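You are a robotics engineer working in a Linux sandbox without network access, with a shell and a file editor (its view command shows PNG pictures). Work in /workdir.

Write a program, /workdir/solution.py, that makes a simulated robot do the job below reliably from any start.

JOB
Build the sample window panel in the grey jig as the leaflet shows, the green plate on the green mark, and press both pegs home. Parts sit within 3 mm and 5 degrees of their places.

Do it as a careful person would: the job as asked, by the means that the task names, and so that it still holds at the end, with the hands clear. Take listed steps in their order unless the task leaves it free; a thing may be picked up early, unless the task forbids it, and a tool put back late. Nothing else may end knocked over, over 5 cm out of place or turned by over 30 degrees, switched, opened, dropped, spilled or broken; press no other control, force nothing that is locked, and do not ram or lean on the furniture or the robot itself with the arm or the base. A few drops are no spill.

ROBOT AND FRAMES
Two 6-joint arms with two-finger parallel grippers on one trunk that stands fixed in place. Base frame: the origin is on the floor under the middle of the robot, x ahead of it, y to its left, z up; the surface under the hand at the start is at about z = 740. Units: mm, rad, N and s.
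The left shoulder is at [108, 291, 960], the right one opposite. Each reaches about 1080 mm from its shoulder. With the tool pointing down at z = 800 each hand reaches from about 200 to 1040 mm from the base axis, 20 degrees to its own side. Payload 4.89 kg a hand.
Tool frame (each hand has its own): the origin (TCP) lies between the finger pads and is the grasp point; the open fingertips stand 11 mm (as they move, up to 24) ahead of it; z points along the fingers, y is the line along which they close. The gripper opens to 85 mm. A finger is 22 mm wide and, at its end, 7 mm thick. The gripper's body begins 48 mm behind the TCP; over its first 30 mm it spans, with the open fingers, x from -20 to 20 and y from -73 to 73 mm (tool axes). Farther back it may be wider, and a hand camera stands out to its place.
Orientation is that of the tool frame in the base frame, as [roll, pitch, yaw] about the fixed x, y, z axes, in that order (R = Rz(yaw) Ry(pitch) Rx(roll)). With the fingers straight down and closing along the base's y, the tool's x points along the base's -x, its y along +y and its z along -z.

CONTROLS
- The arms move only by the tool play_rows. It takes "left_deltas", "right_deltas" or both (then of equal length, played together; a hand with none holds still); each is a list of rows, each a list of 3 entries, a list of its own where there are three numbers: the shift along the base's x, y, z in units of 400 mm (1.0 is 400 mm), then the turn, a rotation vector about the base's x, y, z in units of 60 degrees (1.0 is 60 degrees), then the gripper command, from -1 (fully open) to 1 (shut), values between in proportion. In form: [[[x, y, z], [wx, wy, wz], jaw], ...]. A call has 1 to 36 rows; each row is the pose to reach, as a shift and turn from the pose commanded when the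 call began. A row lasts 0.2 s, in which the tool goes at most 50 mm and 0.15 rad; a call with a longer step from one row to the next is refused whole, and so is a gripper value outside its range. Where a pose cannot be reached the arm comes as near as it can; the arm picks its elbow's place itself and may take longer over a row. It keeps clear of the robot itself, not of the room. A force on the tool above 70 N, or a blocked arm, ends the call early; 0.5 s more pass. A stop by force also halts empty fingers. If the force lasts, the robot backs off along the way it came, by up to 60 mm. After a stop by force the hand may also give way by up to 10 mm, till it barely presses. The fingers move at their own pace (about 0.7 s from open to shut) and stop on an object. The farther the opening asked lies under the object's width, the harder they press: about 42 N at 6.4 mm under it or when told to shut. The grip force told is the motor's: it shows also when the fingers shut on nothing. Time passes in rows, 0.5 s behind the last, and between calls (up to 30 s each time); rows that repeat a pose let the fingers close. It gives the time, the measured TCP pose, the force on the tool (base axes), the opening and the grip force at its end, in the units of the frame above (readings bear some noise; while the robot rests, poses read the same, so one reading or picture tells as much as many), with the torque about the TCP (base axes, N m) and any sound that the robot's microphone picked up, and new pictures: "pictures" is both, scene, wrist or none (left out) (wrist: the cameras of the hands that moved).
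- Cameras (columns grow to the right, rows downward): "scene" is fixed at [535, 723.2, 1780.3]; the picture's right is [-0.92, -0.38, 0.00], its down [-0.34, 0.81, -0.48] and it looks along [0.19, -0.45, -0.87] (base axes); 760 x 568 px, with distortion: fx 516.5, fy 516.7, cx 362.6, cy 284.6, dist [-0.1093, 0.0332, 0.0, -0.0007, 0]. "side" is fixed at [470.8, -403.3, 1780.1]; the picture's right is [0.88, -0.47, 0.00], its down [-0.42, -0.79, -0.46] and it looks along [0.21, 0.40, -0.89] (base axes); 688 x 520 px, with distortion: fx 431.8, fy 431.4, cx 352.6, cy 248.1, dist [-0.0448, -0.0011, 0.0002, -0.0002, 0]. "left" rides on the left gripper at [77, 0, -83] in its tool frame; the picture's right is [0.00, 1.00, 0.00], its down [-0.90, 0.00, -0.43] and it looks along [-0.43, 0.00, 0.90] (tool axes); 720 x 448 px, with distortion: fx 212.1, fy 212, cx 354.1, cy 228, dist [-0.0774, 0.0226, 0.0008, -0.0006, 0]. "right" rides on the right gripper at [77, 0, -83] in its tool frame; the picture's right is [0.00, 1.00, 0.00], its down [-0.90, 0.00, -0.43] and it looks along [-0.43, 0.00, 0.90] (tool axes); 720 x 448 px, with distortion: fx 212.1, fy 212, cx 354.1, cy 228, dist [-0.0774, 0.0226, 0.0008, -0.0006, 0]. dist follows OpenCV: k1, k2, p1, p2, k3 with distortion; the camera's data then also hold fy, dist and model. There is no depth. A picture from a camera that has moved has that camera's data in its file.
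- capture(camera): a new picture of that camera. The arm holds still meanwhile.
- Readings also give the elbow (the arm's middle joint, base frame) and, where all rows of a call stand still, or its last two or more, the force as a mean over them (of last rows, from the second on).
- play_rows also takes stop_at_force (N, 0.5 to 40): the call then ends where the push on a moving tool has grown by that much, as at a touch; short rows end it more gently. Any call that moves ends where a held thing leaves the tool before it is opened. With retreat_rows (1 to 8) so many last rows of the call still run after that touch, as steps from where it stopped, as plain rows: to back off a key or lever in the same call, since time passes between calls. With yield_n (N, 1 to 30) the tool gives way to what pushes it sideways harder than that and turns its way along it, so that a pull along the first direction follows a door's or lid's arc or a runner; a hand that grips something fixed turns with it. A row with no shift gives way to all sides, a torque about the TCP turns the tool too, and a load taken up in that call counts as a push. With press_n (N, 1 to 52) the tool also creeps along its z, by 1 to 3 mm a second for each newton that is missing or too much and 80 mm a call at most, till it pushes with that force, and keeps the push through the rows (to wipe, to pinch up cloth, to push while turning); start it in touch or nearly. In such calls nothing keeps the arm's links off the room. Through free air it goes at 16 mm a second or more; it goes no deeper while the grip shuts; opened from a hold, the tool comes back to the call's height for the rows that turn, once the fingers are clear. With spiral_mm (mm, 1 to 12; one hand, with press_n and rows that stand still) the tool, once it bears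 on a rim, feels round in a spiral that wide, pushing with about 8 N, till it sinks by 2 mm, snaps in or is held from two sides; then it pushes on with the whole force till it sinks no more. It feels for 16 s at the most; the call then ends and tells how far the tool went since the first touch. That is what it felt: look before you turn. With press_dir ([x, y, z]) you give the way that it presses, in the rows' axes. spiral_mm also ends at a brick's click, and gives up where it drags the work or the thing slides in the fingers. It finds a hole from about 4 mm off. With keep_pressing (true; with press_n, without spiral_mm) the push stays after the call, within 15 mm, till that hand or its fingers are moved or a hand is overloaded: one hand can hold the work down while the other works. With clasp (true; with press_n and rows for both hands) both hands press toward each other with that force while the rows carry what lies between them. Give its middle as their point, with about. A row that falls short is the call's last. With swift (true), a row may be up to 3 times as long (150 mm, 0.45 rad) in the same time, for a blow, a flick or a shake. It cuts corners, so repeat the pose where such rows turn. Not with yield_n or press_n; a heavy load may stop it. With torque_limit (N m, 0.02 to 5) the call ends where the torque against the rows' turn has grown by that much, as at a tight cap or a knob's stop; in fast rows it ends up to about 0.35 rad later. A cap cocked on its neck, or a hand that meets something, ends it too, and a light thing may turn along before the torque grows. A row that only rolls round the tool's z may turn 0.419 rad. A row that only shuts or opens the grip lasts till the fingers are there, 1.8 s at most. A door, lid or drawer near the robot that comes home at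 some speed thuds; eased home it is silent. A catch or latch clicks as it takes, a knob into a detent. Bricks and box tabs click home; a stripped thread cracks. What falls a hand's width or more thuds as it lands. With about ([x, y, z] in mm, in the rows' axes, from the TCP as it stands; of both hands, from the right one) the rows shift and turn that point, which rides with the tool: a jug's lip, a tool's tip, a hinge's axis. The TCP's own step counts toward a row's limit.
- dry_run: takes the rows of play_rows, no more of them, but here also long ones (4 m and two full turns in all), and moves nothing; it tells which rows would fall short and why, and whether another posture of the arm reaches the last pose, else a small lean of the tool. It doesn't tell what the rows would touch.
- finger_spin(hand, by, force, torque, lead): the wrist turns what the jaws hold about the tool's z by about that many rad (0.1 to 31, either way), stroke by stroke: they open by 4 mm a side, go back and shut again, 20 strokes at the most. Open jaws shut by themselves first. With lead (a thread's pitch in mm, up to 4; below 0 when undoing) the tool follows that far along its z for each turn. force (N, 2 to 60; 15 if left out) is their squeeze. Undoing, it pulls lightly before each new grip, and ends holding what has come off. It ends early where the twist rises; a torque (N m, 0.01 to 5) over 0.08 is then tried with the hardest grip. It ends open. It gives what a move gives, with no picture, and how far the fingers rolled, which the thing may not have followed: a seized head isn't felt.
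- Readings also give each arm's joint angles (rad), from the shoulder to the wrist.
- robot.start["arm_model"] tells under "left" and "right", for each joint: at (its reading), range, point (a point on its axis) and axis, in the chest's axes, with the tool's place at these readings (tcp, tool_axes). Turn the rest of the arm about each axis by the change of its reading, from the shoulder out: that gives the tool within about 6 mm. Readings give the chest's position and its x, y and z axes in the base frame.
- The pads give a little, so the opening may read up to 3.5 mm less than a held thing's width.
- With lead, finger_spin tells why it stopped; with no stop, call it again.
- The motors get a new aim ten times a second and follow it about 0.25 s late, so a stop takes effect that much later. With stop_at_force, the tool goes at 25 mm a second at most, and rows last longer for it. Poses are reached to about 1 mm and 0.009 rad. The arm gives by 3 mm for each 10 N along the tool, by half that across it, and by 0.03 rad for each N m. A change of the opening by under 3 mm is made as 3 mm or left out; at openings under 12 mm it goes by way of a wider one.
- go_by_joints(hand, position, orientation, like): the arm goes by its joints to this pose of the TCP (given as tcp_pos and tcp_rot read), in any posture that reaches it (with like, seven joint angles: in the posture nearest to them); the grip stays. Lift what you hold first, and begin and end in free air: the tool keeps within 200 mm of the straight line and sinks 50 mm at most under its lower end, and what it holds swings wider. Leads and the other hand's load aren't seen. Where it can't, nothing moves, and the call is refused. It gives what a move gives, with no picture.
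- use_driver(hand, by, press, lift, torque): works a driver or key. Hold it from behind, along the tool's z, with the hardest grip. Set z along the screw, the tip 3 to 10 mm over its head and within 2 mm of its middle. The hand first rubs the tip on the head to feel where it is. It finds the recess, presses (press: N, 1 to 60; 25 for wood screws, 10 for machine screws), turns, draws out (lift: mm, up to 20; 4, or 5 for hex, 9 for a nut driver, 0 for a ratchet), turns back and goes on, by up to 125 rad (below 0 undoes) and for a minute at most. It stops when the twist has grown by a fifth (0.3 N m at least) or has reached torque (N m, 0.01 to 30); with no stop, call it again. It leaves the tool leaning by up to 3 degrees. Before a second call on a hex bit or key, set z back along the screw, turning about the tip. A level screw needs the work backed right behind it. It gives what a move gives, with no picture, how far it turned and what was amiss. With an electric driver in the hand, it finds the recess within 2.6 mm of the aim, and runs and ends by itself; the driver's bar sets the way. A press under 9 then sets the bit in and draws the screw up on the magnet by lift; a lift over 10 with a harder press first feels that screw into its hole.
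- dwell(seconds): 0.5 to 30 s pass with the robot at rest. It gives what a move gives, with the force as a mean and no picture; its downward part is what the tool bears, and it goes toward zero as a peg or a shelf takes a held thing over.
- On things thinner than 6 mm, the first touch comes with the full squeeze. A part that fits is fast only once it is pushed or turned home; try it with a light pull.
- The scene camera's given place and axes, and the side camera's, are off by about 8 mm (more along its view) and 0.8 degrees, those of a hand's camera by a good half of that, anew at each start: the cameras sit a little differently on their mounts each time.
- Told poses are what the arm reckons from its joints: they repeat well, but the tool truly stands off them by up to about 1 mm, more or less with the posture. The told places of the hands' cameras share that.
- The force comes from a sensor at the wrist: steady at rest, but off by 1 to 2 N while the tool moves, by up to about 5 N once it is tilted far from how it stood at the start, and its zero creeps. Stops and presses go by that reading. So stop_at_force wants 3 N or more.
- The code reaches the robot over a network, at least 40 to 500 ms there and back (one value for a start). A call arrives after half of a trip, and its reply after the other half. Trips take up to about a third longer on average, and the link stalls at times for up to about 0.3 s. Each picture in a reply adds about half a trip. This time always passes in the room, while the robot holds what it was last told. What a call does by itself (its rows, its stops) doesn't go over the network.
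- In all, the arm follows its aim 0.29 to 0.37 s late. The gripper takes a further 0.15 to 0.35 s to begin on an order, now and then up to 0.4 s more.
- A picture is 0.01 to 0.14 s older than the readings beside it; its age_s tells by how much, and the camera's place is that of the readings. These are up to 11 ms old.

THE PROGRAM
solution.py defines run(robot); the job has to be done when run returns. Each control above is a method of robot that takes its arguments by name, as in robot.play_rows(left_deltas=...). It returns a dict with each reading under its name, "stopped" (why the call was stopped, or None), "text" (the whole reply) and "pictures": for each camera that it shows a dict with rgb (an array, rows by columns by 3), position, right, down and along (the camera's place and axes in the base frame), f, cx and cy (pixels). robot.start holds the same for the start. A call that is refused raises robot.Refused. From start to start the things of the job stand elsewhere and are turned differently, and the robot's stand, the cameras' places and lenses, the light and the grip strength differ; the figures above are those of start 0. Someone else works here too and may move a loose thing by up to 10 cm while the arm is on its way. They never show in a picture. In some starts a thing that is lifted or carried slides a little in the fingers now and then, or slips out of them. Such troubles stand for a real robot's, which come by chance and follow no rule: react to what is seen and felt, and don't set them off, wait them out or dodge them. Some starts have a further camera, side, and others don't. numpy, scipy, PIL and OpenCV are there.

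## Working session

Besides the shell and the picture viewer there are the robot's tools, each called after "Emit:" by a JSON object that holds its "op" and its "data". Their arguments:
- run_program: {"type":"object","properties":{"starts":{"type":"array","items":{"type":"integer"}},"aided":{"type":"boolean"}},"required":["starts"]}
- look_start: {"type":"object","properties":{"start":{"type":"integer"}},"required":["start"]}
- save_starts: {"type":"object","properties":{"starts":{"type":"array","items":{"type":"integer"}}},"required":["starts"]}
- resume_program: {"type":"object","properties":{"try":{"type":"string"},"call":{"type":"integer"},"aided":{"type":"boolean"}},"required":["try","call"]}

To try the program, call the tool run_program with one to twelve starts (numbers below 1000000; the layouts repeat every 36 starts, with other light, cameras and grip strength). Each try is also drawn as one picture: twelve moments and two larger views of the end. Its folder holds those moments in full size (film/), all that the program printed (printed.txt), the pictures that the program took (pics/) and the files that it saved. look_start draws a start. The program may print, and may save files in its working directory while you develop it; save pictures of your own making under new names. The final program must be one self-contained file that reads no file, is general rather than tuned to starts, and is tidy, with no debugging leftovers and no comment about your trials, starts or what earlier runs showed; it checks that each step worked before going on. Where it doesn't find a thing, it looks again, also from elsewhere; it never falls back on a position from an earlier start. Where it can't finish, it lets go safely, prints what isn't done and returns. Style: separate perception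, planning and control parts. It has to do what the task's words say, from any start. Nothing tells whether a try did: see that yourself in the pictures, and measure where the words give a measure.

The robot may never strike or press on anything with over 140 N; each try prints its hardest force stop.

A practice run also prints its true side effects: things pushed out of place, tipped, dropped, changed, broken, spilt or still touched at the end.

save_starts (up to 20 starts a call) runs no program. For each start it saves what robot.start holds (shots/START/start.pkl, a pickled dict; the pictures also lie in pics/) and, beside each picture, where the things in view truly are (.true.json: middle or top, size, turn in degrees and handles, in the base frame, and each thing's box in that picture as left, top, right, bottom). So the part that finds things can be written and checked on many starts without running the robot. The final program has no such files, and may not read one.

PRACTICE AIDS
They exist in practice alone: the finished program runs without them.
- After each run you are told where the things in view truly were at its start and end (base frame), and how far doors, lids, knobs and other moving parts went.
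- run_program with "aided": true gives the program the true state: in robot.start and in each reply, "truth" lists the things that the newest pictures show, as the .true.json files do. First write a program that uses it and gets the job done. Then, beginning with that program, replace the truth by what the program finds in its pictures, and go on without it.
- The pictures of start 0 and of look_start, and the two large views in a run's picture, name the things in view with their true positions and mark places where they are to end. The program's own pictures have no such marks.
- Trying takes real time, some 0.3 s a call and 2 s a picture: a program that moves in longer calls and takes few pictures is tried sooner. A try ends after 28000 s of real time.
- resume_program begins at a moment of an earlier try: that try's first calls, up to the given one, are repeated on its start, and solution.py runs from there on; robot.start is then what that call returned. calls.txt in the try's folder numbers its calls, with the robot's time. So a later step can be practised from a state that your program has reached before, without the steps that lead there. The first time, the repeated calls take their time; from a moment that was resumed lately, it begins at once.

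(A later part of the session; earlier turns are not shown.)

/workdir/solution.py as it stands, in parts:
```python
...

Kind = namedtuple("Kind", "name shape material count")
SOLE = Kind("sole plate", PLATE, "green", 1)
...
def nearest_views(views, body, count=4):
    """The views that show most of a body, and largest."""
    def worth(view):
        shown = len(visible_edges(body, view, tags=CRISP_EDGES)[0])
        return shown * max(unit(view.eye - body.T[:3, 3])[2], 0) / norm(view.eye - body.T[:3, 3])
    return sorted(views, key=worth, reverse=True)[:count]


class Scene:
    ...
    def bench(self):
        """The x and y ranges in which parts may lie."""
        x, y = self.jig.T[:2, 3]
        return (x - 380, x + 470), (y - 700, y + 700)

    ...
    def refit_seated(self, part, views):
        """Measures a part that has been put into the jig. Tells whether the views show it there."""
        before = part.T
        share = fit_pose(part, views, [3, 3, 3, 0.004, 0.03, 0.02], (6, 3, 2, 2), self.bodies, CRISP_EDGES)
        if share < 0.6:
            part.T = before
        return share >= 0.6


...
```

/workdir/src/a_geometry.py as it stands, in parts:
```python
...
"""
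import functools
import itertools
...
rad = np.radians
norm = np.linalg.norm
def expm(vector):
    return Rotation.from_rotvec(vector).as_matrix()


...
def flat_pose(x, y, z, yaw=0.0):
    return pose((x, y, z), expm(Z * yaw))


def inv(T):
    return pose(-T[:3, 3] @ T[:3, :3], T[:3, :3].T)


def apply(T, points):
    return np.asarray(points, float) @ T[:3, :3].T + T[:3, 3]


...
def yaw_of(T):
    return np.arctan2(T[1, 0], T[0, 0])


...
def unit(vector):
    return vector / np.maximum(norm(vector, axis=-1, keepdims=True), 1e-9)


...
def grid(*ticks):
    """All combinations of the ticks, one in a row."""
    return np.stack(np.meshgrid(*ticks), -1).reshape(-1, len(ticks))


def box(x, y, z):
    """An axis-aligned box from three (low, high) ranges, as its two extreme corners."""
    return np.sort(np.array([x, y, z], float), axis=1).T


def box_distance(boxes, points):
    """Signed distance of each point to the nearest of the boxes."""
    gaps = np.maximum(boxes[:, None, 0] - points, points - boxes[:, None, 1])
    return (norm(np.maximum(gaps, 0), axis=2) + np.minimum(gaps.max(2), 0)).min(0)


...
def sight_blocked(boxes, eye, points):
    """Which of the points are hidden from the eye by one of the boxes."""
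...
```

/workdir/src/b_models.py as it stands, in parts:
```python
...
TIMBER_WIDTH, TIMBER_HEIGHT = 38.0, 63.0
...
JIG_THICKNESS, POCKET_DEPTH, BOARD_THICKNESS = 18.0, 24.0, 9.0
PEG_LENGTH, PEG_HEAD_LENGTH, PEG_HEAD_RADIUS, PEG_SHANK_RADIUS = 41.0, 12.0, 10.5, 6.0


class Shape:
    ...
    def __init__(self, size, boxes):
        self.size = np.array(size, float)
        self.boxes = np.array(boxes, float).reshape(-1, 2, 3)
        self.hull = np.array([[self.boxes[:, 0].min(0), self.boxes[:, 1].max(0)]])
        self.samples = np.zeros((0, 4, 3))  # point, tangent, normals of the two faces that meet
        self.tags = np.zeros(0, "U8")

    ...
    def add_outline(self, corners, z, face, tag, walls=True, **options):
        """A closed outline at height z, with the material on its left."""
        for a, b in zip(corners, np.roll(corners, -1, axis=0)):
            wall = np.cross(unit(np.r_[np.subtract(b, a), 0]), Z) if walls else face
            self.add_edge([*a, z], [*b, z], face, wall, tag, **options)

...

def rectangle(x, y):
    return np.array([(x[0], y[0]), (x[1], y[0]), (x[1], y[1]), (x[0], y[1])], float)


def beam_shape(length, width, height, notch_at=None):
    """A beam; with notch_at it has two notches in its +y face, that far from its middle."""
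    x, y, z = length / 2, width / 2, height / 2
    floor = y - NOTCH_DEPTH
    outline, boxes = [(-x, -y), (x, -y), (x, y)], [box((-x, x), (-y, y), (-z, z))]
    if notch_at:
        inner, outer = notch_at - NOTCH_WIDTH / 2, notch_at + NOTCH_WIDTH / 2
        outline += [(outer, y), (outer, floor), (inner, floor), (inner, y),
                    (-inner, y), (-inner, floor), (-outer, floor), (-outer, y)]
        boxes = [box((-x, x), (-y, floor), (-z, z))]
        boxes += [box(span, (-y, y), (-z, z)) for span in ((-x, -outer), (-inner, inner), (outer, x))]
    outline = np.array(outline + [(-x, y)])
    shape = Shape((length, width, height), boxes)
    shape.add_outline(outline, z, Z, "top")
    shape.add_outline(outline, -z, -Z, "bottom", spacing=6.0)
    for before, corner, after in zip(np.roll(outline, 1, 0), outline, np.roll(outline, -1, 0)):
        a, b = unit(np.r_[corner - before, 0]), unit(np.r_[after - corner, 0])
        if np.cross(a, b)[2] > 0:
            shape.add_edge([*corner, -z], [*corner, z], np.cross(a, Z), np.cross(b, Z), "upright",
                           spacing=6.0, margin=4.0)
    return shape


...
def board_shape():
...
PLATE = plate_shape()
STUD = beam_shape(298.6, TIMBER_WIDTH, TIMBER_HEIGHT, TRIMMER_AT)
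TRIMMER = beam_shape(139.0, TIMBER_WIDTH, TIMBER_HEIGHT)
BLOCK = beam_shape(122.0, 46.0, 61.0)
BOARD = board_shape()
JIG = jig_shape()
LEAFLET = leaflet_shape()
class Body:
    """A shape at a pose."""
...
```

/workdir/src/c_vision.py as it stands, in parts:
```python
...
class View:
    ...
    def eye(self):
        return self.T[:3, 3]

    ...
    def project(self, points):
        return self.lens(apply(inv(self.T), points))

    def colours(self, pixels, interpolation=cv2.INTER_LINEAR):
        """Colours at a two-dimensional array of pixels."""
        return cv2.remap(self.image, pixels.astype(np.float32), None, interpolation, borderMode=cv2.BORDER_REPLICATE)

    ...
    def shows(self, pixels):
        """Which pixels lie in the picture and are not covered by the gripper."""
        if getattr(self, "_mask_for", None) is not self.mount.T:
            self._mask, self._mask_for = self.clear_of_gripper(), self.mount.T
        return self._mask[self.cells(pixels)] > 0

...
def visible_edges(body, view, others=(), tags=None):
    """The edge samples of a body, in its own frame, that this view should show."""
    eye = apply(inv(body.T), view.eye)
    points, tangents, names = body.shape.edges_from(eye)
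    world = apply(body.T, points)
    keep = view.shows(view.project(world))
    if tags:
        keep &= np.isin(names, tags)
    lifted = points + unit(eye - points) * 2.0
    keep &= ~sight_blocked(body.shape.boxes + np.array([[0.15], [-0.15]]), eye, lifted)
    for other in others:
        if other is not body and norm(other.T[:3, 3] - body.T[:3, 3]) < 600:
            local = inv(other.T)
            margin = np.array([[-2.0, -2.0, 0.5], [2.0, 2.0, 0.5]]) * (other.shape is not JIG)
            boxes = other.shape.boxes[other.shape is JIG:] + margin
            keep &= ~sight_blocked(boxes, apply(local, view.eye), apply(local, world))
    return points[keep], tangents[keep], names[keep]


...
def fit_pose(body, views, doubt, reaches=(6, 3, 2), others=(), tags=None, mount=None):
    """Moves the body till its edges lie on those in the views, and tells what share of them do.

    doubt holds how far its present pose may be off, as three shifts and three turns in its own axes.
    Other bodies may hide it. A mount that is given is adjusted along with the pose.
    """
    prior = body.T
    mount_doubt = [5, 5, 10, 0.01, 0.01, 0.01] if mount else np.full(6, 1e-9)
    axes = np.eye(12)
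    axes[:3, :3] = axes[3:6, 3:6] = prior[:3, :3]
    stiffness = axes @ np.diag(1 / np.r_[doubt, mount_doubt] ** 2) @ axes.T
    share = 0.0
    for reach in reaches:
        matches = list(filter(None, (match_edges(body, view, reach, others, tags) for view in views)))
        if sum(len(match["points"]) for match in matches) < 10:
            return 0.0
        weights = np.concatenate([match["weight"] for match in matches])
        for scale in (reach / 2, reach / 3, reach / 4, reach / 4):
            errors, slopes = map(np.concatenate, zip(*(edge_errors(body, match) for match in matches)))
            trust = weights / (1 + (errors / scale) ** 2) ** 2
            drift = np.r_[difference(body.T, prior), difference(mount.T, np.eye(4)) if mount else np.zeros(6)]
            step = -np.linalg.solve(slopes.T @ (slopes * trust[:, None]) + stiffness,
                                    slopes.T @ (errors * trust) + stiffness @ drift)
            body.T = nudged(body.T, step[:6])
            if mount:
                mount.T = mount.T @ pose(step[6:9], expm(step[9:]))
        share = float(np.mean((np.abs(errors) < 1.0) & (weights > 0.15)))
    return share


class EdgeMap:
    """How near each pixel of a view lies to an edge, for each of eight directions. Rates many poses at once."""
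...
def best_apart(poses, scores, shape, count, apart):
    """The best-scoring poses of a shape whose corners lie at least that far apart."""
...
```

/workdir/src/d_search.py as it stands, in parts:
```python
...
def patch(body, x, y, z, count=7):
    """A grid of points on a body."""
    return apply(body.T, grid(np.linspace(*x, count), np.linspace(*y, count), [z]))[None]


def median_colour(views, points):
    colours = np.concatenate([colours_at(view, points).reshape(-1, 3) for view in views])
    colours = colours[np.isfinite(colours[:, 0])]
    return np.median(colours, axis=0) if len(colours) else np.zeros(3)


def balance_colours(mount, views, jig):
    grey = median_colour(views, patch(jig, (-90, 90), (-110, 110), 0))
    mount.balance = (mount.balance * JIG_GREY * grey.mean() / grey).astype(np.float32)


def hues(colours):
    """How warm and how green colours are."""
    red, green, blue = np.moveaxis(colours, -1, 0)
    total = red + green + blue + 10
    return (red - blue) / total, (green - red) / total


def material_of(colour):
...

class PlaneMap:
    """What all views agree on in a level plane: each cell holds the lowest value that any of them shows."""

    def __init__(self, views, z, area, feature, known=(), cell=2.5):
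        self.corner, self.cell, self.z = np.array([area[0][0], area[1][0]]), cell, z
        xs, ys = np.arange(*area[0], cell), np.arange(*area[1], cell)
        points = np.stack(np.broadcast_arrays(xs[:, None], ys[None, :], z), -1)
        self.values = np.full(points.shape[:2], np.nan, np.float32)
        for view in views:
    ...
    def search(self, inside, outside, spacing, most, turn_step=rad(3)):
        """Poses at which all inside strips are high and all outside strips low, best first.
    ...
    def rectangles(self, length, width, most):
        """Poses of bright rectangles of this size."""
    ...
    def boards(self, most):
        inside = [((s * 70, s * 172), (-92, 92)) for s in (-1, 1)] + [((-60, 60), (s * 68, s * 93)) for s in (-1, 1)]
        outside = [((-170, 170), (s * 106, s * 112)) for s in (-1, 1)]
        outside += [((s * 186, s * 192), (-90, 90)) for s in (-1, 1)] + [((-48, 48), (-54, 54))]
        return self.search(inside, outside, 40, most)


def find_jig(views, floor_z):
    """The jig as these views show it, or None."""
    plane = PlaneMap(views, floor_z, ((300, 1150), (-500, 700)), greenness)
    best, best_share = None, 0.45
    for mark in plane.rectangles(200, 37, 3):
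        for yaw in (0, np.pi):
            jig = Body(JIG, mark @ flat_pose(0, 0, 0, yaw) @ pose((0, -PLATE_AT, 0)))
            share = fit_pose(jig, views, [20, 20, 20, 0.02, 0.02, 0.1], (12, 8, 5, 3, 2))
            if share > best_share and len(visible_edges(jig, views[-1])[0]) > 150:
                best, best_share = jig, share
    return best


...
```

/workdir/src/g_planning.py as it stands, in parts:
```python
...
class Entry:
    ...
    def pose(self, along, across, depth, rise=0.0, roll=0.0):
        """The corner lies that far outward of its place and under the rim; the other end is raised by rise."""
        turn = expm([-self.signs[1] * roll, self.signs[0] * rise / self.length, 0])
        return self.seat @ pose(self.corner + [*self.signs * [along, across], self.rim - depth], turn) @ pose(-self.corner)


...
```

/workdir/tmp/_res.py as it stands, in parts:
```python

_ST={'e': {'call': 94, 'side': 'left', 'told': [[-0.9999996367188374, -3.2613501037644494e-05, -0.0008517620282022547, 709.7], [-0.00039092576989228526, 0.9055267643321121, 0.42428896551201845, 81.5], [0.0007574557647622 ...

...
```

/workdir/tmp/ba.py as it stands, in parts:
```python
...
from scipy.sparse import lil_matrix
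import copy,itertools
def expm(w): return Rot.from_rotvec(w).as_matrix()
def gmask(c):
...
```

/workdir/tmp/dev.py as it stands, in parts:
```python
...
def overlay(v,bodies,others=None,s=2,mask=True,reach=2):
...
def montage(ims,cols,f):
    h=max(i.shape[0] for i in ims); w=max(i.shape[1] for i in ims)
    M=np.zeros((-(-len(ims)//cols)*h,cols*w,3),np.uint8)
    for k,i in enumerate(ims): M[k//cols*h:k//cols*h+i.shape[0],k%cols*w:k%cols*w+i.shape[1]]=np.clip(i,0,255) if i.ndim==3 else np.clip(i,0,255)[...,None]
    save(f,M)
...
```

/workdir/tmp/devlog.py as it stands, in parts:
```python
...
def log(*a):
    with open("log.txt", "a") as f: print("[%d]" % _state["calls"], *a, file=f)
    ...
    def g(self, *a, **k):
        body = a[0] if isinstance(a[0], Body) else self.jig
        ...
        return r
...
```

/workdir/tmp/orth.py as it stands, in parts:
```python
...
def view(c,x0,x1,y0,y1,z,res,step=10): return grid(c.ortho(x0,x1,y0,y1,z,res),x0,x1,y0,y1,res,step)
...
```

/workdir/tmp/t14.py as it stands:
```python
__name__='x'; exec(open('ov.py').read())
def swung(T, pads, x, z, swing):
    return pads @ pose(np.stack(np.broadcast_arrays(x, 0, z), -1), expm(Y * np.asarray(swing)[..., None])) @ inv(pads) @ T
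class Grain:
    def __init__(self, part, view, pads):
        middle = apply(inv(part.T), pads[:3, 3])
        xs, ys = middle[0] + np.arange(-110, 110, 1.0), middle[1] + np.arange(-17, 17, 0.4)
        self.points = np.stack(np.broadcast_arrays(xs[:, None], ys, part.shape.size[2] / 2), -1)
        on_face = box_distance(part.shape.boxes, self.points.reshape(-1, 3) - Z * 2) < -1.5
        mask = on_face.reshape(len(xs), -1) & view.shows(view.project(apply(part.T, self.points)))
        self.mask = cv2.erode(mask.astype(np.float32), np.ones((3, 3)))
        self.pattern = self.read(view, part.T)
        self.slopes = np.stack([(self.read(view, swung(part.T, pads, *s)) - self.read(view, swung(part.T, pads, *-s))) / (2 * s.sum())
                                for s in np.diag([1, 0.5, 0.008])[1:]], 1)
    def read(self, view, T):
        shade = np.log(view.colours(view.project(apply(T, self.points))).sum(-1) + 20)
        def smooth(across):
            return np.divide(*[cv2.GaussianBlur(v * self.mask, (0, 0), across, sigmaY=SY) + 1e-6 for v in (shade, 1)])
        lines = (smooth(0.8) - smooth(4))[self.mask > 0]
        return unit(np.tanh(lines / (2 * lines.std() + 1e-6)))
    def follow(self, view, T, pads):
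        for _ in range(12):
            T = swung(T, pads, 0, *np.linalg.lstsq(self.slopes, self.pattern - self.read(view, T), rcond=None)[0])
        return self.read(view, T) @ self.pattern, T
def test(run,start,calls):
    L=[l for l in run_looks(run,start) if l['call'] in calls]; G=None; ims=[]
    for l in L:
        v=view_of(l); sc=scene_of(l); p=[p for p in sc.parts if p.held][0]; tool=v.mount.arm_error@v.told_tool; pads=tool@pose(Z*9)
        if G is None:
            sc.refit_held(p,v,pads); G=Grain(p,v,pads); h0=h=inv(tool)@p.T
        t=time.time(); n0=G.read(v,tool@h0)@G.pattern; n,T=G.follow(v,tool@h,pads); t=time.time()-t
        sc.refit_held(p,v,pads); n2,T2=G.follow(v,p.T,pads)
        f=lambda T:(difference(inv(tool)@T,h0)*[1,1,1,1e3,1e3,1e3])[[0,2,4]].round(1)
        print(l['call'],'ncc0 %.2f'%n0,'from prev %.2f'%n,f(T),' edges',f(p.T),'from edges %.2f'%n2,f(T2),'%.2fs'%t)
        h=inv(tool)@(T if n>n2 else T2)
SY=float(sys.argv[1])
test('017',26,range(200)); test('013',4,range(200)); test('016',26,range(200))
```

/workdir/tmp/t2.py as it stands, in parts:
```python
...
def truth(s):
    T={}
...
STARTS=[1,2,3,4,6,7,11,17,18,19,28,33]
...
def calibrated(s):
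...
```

View /workdir/tmp/a.png

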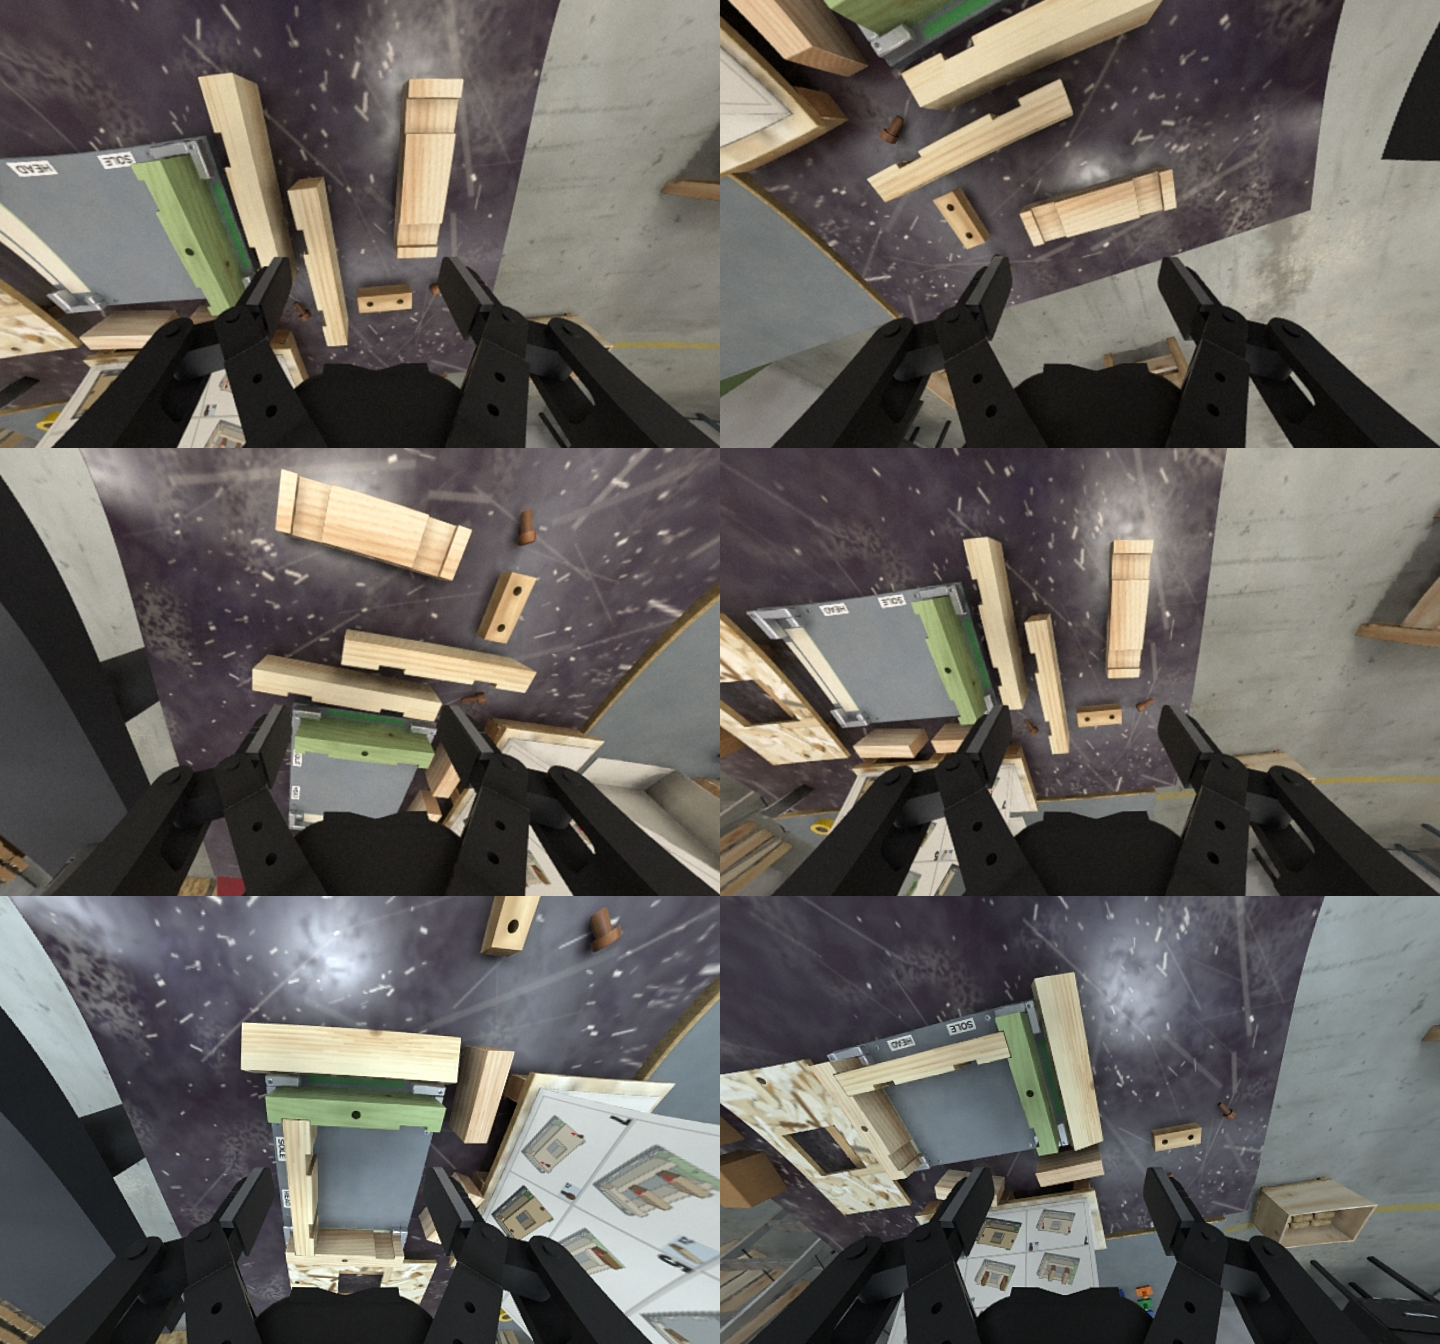

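```bash
cd /workdir; cp -r src tmp/src_bak_0930; python3 - <<'EOF'
import re
def sub(f,a,b,n=1):
    s=open(f).read(); assert s.count(a)>=1,(f,a); open(f,'w').write(s.replace(a,b) if n==0 else s.replace(a,b,n))
f='src/b_models.py'
sub(f,'''PEG_LENGTH, PEG_HEAD_LENGTH, PEG_HEAD_RADIUS, PEG_SHANK_RADIUS = 41.0, 12.0, 10.5, 6.0
''','''PEG_HEAD, PEG_SHANK = 12.0, 29.0  # their lengths
PEG_HEAD_RADIUS, PEG_SHANK_RADIUS, PEG_TIP_RADIUS = 10.5, 6.0, 4.75
PEG_LYING = pose((0, 0, 8.9), expm(Y * rad(10)))  # how a peg lies over a point of a level surface
''')
sub(f,'''        self.samples = np.zeros((0, 4, 3))''','''        self.opaque = self.boxes + np.array([[0.15], [-0.15]])  # what surely hides its own far edges
        self.samples = np.zeros((0, 4, 3))''')
sub(f,'''def rectangle(x, y):''','''class PegShape(Shape):
    """A peg with its tip toward +x. Being round, it has an outline that depends on where it is seen from."""

    def __init__(self):
        self.end = (PEG_HEAD + PEG_SHANK) / 2
        self.neck = PEG_HEAD - self.end
        self.barrels = (-self.end, self.neck, PEG_HEAD_RADIUS), (self.neck, self.end, PEG_SHANK_RADIUS)
        super().__init__((2 * self.end, 2 * PEG_HEAD_RADIUS, 2 * PEG_HEAD_RADIUS),
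                         [box((a, b), (-r, r), (-r, r)) for a, b, r in self.barrels])
        self.opaque = self.boxes * [1, 0.68, 0.68]

    def edges_from(self, eye):
        toward = unit(eye * [0, 1, 1])
        aside = np.cross(X, toward)
        edges = [(X * x + s * r * aside, X) for a, b, r in self.barrels for x in np.arange(a + 2, b - 1, 2.0) for s in (-1, 1)]
        for x, r, facing in ((-self.end, PEG_HEAD_RADIUS, -1), (self.neck, PEG_HEAD_RADIUS, 1), (self.end, PEG_TIP_RADIUS, 1)):
            half = toward * (-1 if (eye[0] - x) * facing > 0 else 1)
            for angle in np.linspace(-1.2, 1.2, int(r)):
                out = half * np.cos(angle) + aside * np.sin(angle)
                if x != self.neck or abs(r * np.sin(angle)) > PEG_SHANK_RADIUS + 0.5:
                    edges.append((X * x + r * out, np.cross(X, out)))
        return *np.array(edges).transpose(1, 0, 2), np.full(len(edges), "top")


def rectangle(x, y):''')
sub(f,'''def beam_shape(length, width, height, notch_at=None):
    """A beam; with notch_at it has two notches in its +y face, that far from its middle."""''','''def beam_shape(length, width, height, notch_at=None, bevel=0.9):
    """A beam with eased edges; with notch_at it has two notches in its +y face, that far from its middle."""''')
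sub(f,'''    shape.add_outline(outline, z, Z, "top")
    shape.add_outline(outline, -z, -Z, "bottom", spacing=6.0)''','''    shape.add_outline(outline, z - bevel, Z, "top")
    shape.add_outline(outline, bevel - z, -Z, "bottom")''')
sub(f,'''np.cross(b, Z), "upright",
                           spacing=6.0, margin=4.0)''','''np.cross(b, Z), "upright", margin=4.0)''')
sub(f,'''BLOCK = beam_shape(122.0, 46.0, 61.0)
BOARD = board_shape()
''','''BLOCK = beam_shape(122.0, 46.0, 61.0, bevel=1.8)
BOARD = board_shape()
PEG = PegShape()
STAND = beam_shape(100.0, 40.0, 28.0)
''')
f='src/c_vision.py'
sub(f,'sight_blocked(body.shape.boxes + np.array([[0.15], [-0.15]]), eye, lifted)','sight_blocked(body.shape.opaque, eye, lifted)')
sub(f,'''    doubt holds how far its present pose may be off, as three shifts and three turns in its own axes.
''','''    doubt holds how far its present pose may be off, as three shifts and three turns in level axes along it.
''')
sub(f,'''    axes[:3, :3] = axes[3:6, 3:6] = prior[:3, :3]
''','''    axes[:3, :3] = axes[3:6, 3:6] = expm(Z * yaw_of(prior))
''')
open(f,'a').write('''

def swung(T, pads, x, z, swing):
    """A pose after sliding along the pads' x and z, and swinging about the line along which they close."""
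    slide = np.stack(np.broadcast_arrays(x, 0, z), -1)
    return pads @ pose(slide, expm(Y * np.asarray(swing)[..., None])) @ inv(pads) @ T


class Grain:
    """The pattern on the top face of a part as it was when gripped. It shows how the part moves between the pads."""

    def __init__(self, part, view, pads):
        middle = apply(inv(part.T), pads[:3, 3])
        xs, ys = middle[0] + np.arange(-110, 110, 1.0), middle[1] + np.arange(-17, 17, 0.4)
        self.points = np.stack(np.broadcast_arrays(xs[:, None], ys, part.shape.size[2] / 2), -1)
        on_face = box_distance(part.shape.boxes, self.points.reshape(-1, 3) - Z * 2) < -1.5
        mask = on_face.reshape(len(xs), -1) & view.shows(view.project(apply(part.T, self.points)))
        self.shape, self.mask = part.shape, cv2.erode(mask.astype(np.float32), np.ones((3, 3)))
        self.pattern = self.read(view, part.T)
        self.slopes = np.stack([(self.read(view, swung(part.T, pads, *step)) - self.read(view, swung(part.T, pads, *-step)))
                                / (2 * step.sum()) for step in np.diag([0, 0.5, 0.008])[1:]], 1)

    def read(self, view, T):
        """The lengthwise lines on the face if the part is at T. Shadows are broader, and so are left out."""
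        shade = np.log(view.colours(view.project(apply(T, self.points))).sum(-1) + 20)

        def smooth(across):
            return np.divide(*[cv2.GaussianBlur(v * self.mask, (0, 0), across, sigmaY=3) + 1e-6 for v in (shade, 1)])

        lines = (smooth(0.8) - smooth(4))[self.mask > 0]
        return unit(np.tanh(lines / (2 * lines.std() + 1e-6)))

    def settle(self, view, T, pads):
        """How like the pattern the view is at the best pose near T, and that pose."""
        for _ in range(12):
            T = swung(T, pads, 0, *np.linalg.lstsq(self.slopes, self.pattern - self.read(view, T), rcond=None)[0])
        return self.read(view, T) @ self.pattern, T

    def follow(self, view, T, pads):
        """The pose of the part that was last known at T, or None. After a large change its edges give the lead."""
        likeness, best = self.settle(view, T, pads)
        if likeness < 0.9:
            poses = swung(T, pads, *grid(np.arange(-21, 22, 1.5), np.arange(-12, 17, 4), np.arange(-0.64, 0.65, 0.04)).T)
            support = EdgeMap(view, 5).support(self.shape.samples[self.shape.tags == "top"], poses)
            scores = np.nansum(support, 1) / (np.isfinite(support).sum(1) + 10)
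            for guess in [best] + best_apart(poses, scores, self.shape, 6, 4):
                trial = Body(self.shape, guess)
                fit_pose(trial, [view], [3, 0.3, 2, 0.002, 0.04, 0.003], (4, 3, 2, 2), tags=("top",))
                other_likeness, other = self.settle(view, trial.T, pads)
                if other_likeness > likeness + 0.02:
                    likeness, best = other_likeness, other
        return best if likeness > 0.55 else None

''')
f='src/d_search.py'
sub(f,'''class PlaneMap:''','''def brownness(colours):
    return 600 * np.clip(hues(colours)[0] - 0.04, 0, 0.3)


class PlaneMap:''')
sub(f,'''def find_jig(views''','''    def pegs(self, most):
        inside = [((x - 5, x + 5), (-2.5, 2.5)) for x in (-11, 0, 11)]
        outside = [((-20, 20), (s * 15, s * 19)) for s in (-1, 1)] + [((s * 26, s * 30), (-8, 8)) for s in (-1, 1)]
        return self.search(inside, outside, 20, most, rad(10))


def find_jig(views''')
sub(f,'''        return self.search(inside, outside, 40, most)


    def pegs''','''        return self.search(inside, outside, 40, most)

    def pegs''')
EOF
cat > src/e_scene.py <<'EOF'

# ======================================================================================
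# Perception: what is known of the bench
# ======================================================================================

Kind = namedtuple("Kind", "name shape material count")
SOLE = Kind("sole plate", PLATE, "green", 1)
HEAD = Kind("head plate", PLATE, "pine", 1)
STUDS = Kind("stud", STUD, "pine", 2)
TRIMMERS = Kind("trimmer", TRIMMER, "pine", 2)
BLOCKS = Kind("insulation block", BLOCK, "brown", 2)
SHEATHING = Kind("board", BOARD, "pine", 1)
PEGS = Kind("peg", PEG, "brown", 2)
PEG_STAND = Kind("peg stand", STAND, "pine", 1)

HALF_TURN = flat_pose(0, 0, 0, np.pi)
TURNED_OVER = pose(rotation=expm(Y * np.pi))
CRISP_EDGES = ("top", "hole", "rim", "label", "mark")  # those that no shadow blurs
BATTEN_HEIGHT = 32.0
PANEL_HEIGHT = TIMBER_HEIGHT + BOARD_THICKNESS


class Part(Body):
    def __init__(self, kind, T):
        super().__init__(kind.shape, T)
        self.kind, self.seated = kind, False

    @property
    def centre(self):
        return self.T[:3, 3]


def is_level(shape, T):
    """Whether a part lies the way it does on the table at the start."""
    return T[2, 2] > (0.95 if shape is PEG else 0.9993)


def lying(shape, T):
    """The pose of a part that lies level over a pose on some surface."""
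    return T @ (PEG_LYING if shape is PEG else pose(Z * shape.size[2] / 2))


def footing(shape, T):
    """The pose on its surface of a part that lies level."""
    return T @ inv(lying(shape, np.eye(4)))


def nearest_views(views, body, count=4):
    """The views that show most of a body, and largest."""
    def worth(view):
        shown = len(visible_edges(body, view, tags=CRISP_EDGES)[0])
        return shown * max(unit(view.eye - body.T[:3, 3])[2], 0) / norm(view.eye - body.T[:3, 3])
    return sorted(views, key=worth, reverse=True)[:count]


class Scene:
    def __init__(self, jig):
        self.jig, self.parts = jig, []

    @property
    def floor_z(self):
        return self.jig.T[2, 3]

    @property
    def table_z(self):
        return self.floor_z - JIG_THICKNESS

    @property
    def bodies(self):
        return [self.jig] + self.parts

    @property
    def bench(self):
        """The x and y ranges in which parts may lie."""
        x, y = self.jig.T[:2, 3]
        return (x - 380, x + 470), (y - 700, y + 700)

    def surfaces(self, kind):
        """The heights at which a part of this kind may lie, the usual one first."""
        others = {SHEATHING: [self.table_z], PEGS: [self.floor_z, self.floor_z + PANEL_HEIGHT]}.get(kind, [self.floor_z])
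        return [self.table_z + BATTEN_HEIGHT * (kind is SHEATHING)] + others

    def seated(self, *kinds):
        return [part for part in self.parts if part.seated and (part.kind in kinds or not kinds)]

    def loose(self, *kinds):
        return [part for part in self.parts if not part.seated and (part.kind in kinds or not kinds)]

    def missing(self, kind):
        return kind.count - sum(part.kind is kind for part in self.parts)

    def discover(self, kind, views, area=None, surface=None):
        """Adds those parts of a kind that lie level in the views and that are not known yet."""
        surface, size = surface or self.surfaces(kind)[0], kind.shape.size
        if kind is PEGS:
            guesses = PlaneMap(views, surface + 10, area or self.bench, brownness, self.parts).pegs(8)
        else:
            plane = PlaneMap(views, surface + size[2], area or self.bench, woodiness, self.parts)
            guesses = plane.boards(2) if kind is SHEATHING else plane.rectangles(*size[:2], 5)
        for guess in guesses:
            part = Part(kind, lying(kind.shape, flat_pose(*guess[:2, 3], surface, yaw_of(guess))))
            if self.missing(kind) and all(norm(part.centre - other.centre) > min(size[1], 35) for other in self.parts):
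                near = nearest_views(views, part)
                if self.refit(part, near, 6) and self.material(part, near) == kind.material:
                    self.parts.append(part)

    @staticmethod
    def material(part, views):
        x, _, z = part.shape.size / 2
        spot = ((-15, 12), (-2, 2), 5) if part.kind is PEGS else ((0.2 * x, 0.4 * x), (-8, 8), z)
        if part.kind is SHEATHING:
            spot = (0.4 * x, 0.8 * x), (-8, 8), z
        return material_of(median_colour(views, patch(part, *spot)))

    def refit(self, part, views, reach=8):
        """Fits a loose part anew, where it may have been shifted a little. Tells whether the views show it there."""
        others = [body for body in self.bodies if body is not part]
        guesses, level = [part.T], is_level(part.shape, part.T)
        if level and part.shape in (PLATE, STUD, PEG):
            guesses.append(lying(part.shape, footing(part.shape, part.T) @ HALF_TURN))
        doubt = [10, 10, 1.0, 0.003, 0.003, 0.5 if part.kind is PEGS else 0.1] if level else [6, 6, 1.5, 0.02, 0.01, 0.06]
        trials = [Body(part.shape, T) for T in guesses]
        shares = [fit_pose(trial, views, doubt, (reach, reach / 2, 3, 2), others, CRISP_EDGES if level else None)
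                  for trial in trials]
        if max(shares) < (0.62 if level else 0.5):
            return False
        part.T = trials[np.argmax(shares)].T
        if level:
            foot = footing(part.shape, part.T)
            surface = min(self.surfaces(part.kind), key=lambda z: abs(z - foot[2, 3]))
            if abs(surface - foot[2, 3]) < 4:
                part.T = lying(part.shape, flat_pose(*foot[:2, 3], surface, yaw_of(foot)))
        return True

    def refit_seated(self, part, views):
        """Measures a part that has been put into the jig. Tells whether the views show it there."""
        before = part.T
        share = fit_pose(part, views, [3, 3, 3, 0.004, 0.03, 0.02], (6, 3, 2, 2), self.bodies, CRISP_EDGES)
        if share < 0.6:
            part.T = before
        return share >= 0.6

EOF
cat > tmp/p3.py <<'EOF'
__name__='x'; exec(open('t2.py').read())
_fp=fit_pose; SH=[]
def fit_pose(*a,**k):
    s=_fp(*a,**k); SH.append(round(s,2)); return s
for s in STARTS:
    V,J=calibrated(s); vs=V['left']; balance_colours(vs[0].mount,vs[:5],J['left']); balance_colours(V['right'][0].mount,V['right'][:4],J['right'])
    V['right'][0].mount.arm_error=J['left'].T@inv(J['right'].T); vs=vs+V['right']
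    sc=Scene(J['left'])
    for k in (SHEATHING,STUDS,SOLE,HEAD,TRIMMERS,BLOCKS,PEG_STAND): sc.discover(k,vs)
    SH.clear(); t=time.time(); sc.discover(PEGS,vs); t=time.time()-t
    T=[np.array(t['centre']) for t in truth(s) if 'peg' in t['name']]
    print(s,len(sc.parts),[k.name for k in (SHEATHING,STUDS,SOLE,HEAD,TRIMMERS,BLOCKS,PEG_STAND,PEGS) if sc.missing(k)],[(min(T,key=lambda c:norm(c-p.centre))-p.centre).round(1).tolist() for p in sc.loose(PEGS)],SH,'%.1fs'%t)
EOF
cd tmp; python3 p3.py
```

```text
1 11 ['peg'] [[0.1, 0.1, -0.0]] [0.0, 0.0, 0.0, 0.0, 0.0, 0.0, 0.62, 0.37, 0.42, 0.78, 0.38, 0.36, 0.0, 0.0, 0.43, 0.54] 1.0s
2 12 [] [[-46.3, 1126.3, -0.1], [-2.1, 2.0, -0.1]] [0.0, 0.0, 0.0, 0.0, 0.0, 0.0, 0.64, 0.32, 0.42, 0.75] 0.8s
3 12 [] [[0.7, 0.2, 0.3], [0.5, 2.8, 0.3]] [0.0, 0.0, 0.0, 0.0, 0.9, 0.53, 0.19, 0.0, 0.0, 0.0, 0.44, 0.67] 0.8s
4 11 ['peg'] [[0.0, -1.7, -0.7]] [0.0, 0.0, 0.06, 0.0, 0.37, 0.78, 0.27, 0.39, 0.24, 0.22, 0.23, 0.31, 0.39, 0.52, 0.36, 0.36] 1.2s
6 12 [] [[1.5, 0.3, 0.1], [0.7, -1.7, 0.1]] [0.0, 0.0, 0.0, 0.0, 0.44, 0.63, 0.82, 0.57] 0.8s
7 10 ['peg'] [] [0.15, 0.18, 0.14, 0.1, 0.37, 0.48, 0.33, 0.36, 0.36, 0.56, 0.36, 0.43, 0.3, 0.23, 0.41, 0.46] 1.2s
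11 11 ['peg'] [[-0.9, -1.5, 0.5]] [0.83, 0.36, 0.0, 0.0, 0.0, 0.0, 0.46, 0.4, 0.26, 0.28, 0.4, 0.38, 0.38, 0.51, 0.43, 0.35] 1.1s
17 10 ['peg'] [] [0.1, 0.04, 0.0, 0.0, 0.53, 0.35, 0.24, 0.05, 0.37, 0.27, 0.38, 0.4, 0.41, 0.44, 0.38, 0.39] 1.0s
18 12 [] [[-0.0, -3.1, -0.7], [0.5, -1.6, -0.7]] [0.67, 0.5, 0.0, 0.0, 0.0, 0.0, 0.0, 0.0, 0.72, 0.55] 0.8s
19 11 ['peg'] [[1.5, -0.6, -0.0]] [0.18, 0.0, 0.62, 0.88, 0.0, 0.0, 0.0, 0.0, 0.0, 0.0, 0.42, 0.45, 0.4, 0.38, 0.38, 0.36] 1.0s
28 12 [] [[1.1, -0.5, 0.9], [0.7, -1.5, 0.9]] [0.0, 0.27, 0.47, 0.66, 0.26, 0.27, 0.76, 0.45] 0.8s
33 10 ['peg'] [] [0.0, 0.0, 0.0, 0.0, 0.0, 0.0, 0.0, 0.47, 0.0, 0.0, 0.36, 0.45, 0.25, 0.3, 0.3, 0.28] 1.0s
```

```bash
cd /workdir/tmp; cat > p4.py <<'EOF'
__name__='x'; exec(open('t2.py').read())
ims=[]
for s in [1,2,7,17,33,19]:
    V,J=calibrated(s); vs=V['left']; balance_colours(vs[0].mount,vs[:5],J['left']); sc=Scene(J['left'])
    for k in (STUDS,SOLE,HEAD,TRIMMERS,PEG_STAND): sc.discover(k,vs)
    G=PlaneMap(vs,750,sc.bench,brownness,sc.parts).pegs(8)
    for t in truth(s):
        if 'peg' not in t['name']: continue
        c=np.array(t['centre']); i=int(np.argmin([norm(g[:3,3]-c) for g in G])); g=G[i]
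        p=Part(PEGS,lying(PEG,flat_pose(*g[:2,3],sc.table_z,yaw_of(g)))); near=nearest_views(vs,p)
        best=None
        for T in (p.T,lying(PEG,footing(PEG,p.T)@HALF_TURN)):
            b=Body(PEG,T); sh=fit_pose(b,near,[10,10,1,.003,.003,.5],(6,3,3,2),sc.bodies,CRISP_EDGES)
            if not best or sh>best[0]: best=(sh,b)
        b=best[1]; print(s,i,(g[:3,3]-c).round(0),'%.2f'%best[0],(b.T[:3,3]-c).round(1),[int(norm(v.eye-c)) for v in near])
        for v in near:
            im=overlay(v,[b],sc.bodies,s=4,mask=False); u,w=(v.project(c[None])[0]*4).astype(int); ims.append(cv2.getRectSubPix(im,(160,160),(float(u),float(w))))
montage(ims,8,'a.png')
EOF
python3 p4.py
```

```text
1 0 [-4. -2.  1.] 0.62 [-0.7  1.8  0.4] [382, 409, 523, 599]
1 1 [-6.  1.  1.] 0.78 [-0.1 -0.1 -0.5] [429, 456, 447, 678]
2 0 [116.  47.   1.] 0.75 [109.1  42.    0.1] [425, 471, 418, 429]
2 0 [9. 3. 1.] 0.75 [ 2.1 -2.   0.1] [408, 424, 440, 474]
7 0 [209. -37.   1.] 0.56 [204.1 -36.3   0.4] [400, 412, 470, 442]
7 0 [ 4. -0.  1.] 0.56 [-0.9  0.7  0.4] [407, 401, 435, 523]
17 0 [-2.  2.  1.] 0.66 [-0.7  1.5 -0.1] [402, 422, 497, 565]
17 0 [ 286. -147.    1.] 0.66 [ 287.3 -147.5   -0.1] [417, 392, 545, 427]
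33 1 [ 109. -213.    1.] 0.60 [ 113.3 -213.4   -0.6] [392, 395, 524, 442]
33 1 [-1.  0.  1.] 0.60 [ 3.3 -0.4 -0.6] [394, 415, 427, 493]
19 0 [ 6. -2.  1.] 0.73 [-0.7  2.6 -0.4] [455, 464, 616, 694]
19 1 [3. 2. 1.] 0.88 [-1.5  0.6 -0.4] [390, 411, 501, 563]
```

View /workdir/tmp/a.png

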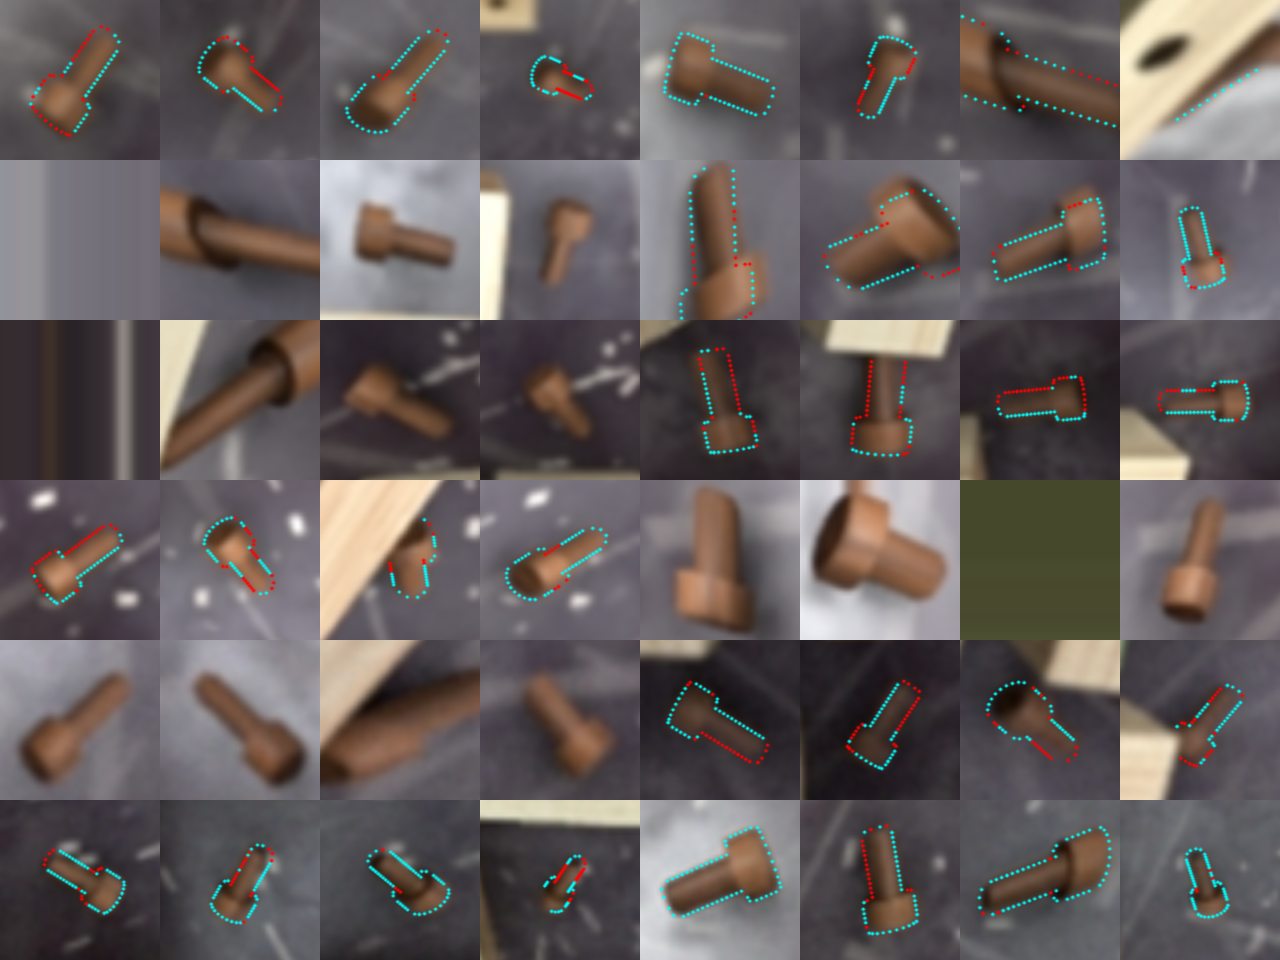

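```bash
cd /workdir; python3 - <<'EOF'
def sub(f,a,b,n=1):
    s=open(f).read(); assert s.count(a)>=1,(f,a); open(f,'w').write(s.replace(a,b) if n==0 else s.replace(a,b,n))
sub('src/a_geometry.py','import functools','import copy\nimport functools')
sub('src/d_search.py','''class PlaneMap:''','''def in_brown(view):
    """The view with only its brownness left, in which the shaded side of a peg stands out from a dark table."""
    tinted = copy.copy(view)
    tinted.image = np.repeat(brownness(view.image * view.mount.balance)[..., None] / 2, 3, axis=2)
    return tinted


class PlaneMap:''')
sub('src/e_scene.py','''        trials = [Body(part.shape, T) for T in guesses]
''','''        trials = [Body(part.shape, T) for T in guesses]
        views = [in_brown(view) for view in views] if part.kind is PEGS else views
''')
s=open('tmp/p4.py').read().replace("near=nearest_views(vs,p)","near=[in_brown(v) for v in nearest_views(vs,p)]"); open('tmp/p4.py','w').write(s)
EOF
cd tmp; python3 p3.py; python3 p4.py >/dev/null
```

```text
1 12 [] [[-0.5, -0.8, -0.0], [0.9, 0.4, -0.0]] [0.0, 0.0, 0.0, 0.0, 0.0, 0.0, 0.82, 0.31, 0.39, 0.64] 1.1s
2 11 ['peg'] [[-1.1, -0.1, -0.1]] [0.0, 0.0, 0.0, 0.0, 0.0, 0.0, 0.0, 0.0, 0.43, 0.8, 0.41, 0.37, 0.45, 0.4, 0.31, 0.22] 1.3s
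3 12 [] [[0.5, -1.1, 0.3], [424.9, 778.9, 0.3]] [0.0, 0.0, 0.0, 0.0, 0.79, 0.35, 0.0, 0.73] 1.0s
4 11 ['peg'] [[0.4, -2.5, -0.7]] [0.0, 0.0, 0.0, 0.0, 0.51, 0.69, 0.31, 0.31, 0.33, 0.23, 0.3, 0.19, 0.24, 0.25, 0.23, 0.29] 1.5s
6 12 [] [[1.7, -1.6, 0.1], [0.9, -1.8, 0.1]] [0.0, 0.0, 0.0, 0.0, 0.48, 0.84, 0.85, 0.49] 1.0s
7 11 ['peg'] [[0.7, 1.1, -0.5]] [0.35, 0.14, 0.19, 0.13, 0.0, 0.0, 0.18, 0.25, 0.5, 0.9, 0.38, 0.4, 0.27, 0.23, 0.23, 0.33] 1.5s
11 11 ['peg'] [[-1.4, -2.4, 0.5]] [0.73, 0.27, 0.0, 0.0, 0.0, 0.0, 0.55, 0.57, 0.33, 0.26, 0.24, 0.28, 0.21, 0.25, 0.48, 0.54] 1.5s
17 10 ['peg'] [] [0.18, 0.24, 0.0, 0.0, 0.0, 0.03, 0.03, 0.0, 0.32, 0.25, 0.38, 0.36, 0.22, 0.25, 0.3, 0.27] 1.4s
18 12 [] [[-0.7, -3.1, -0.7], [-0.2, -1.8, -0.7]] [0.89, 0.5, 0.0, 0.0, 0.0, 0.0, 0.0, 0.0, 0.9, 0.58] 1.1s
19 11 ['peg'] [[2.7, -1.1, -0.0]] [0.0, 0.0, 0.5, 0.76, 0.0, 0.0, 0.0, 0.0, 0.0, 0.0, 0.23, 0.32, 0.25, 0.28, 0.23, 0.26] 1.3s
28 12 [] [[0.2, 0.5, 0.9], [-0.4, -0.9, 0.9]] [0.0, 0.0, 0.42, 0.82, 0.25, 0.34, 0.76, 0.39] 1.2s
33 10 ['peg'] [] [0.0, 0.0, 0.0, 0.0, 0.0, 0.0, 0.0, 0.0, 0.0, 0.0, 0.38, 0.4, 0.41, 0.47, 0.28, 0.35] 1.3s
```

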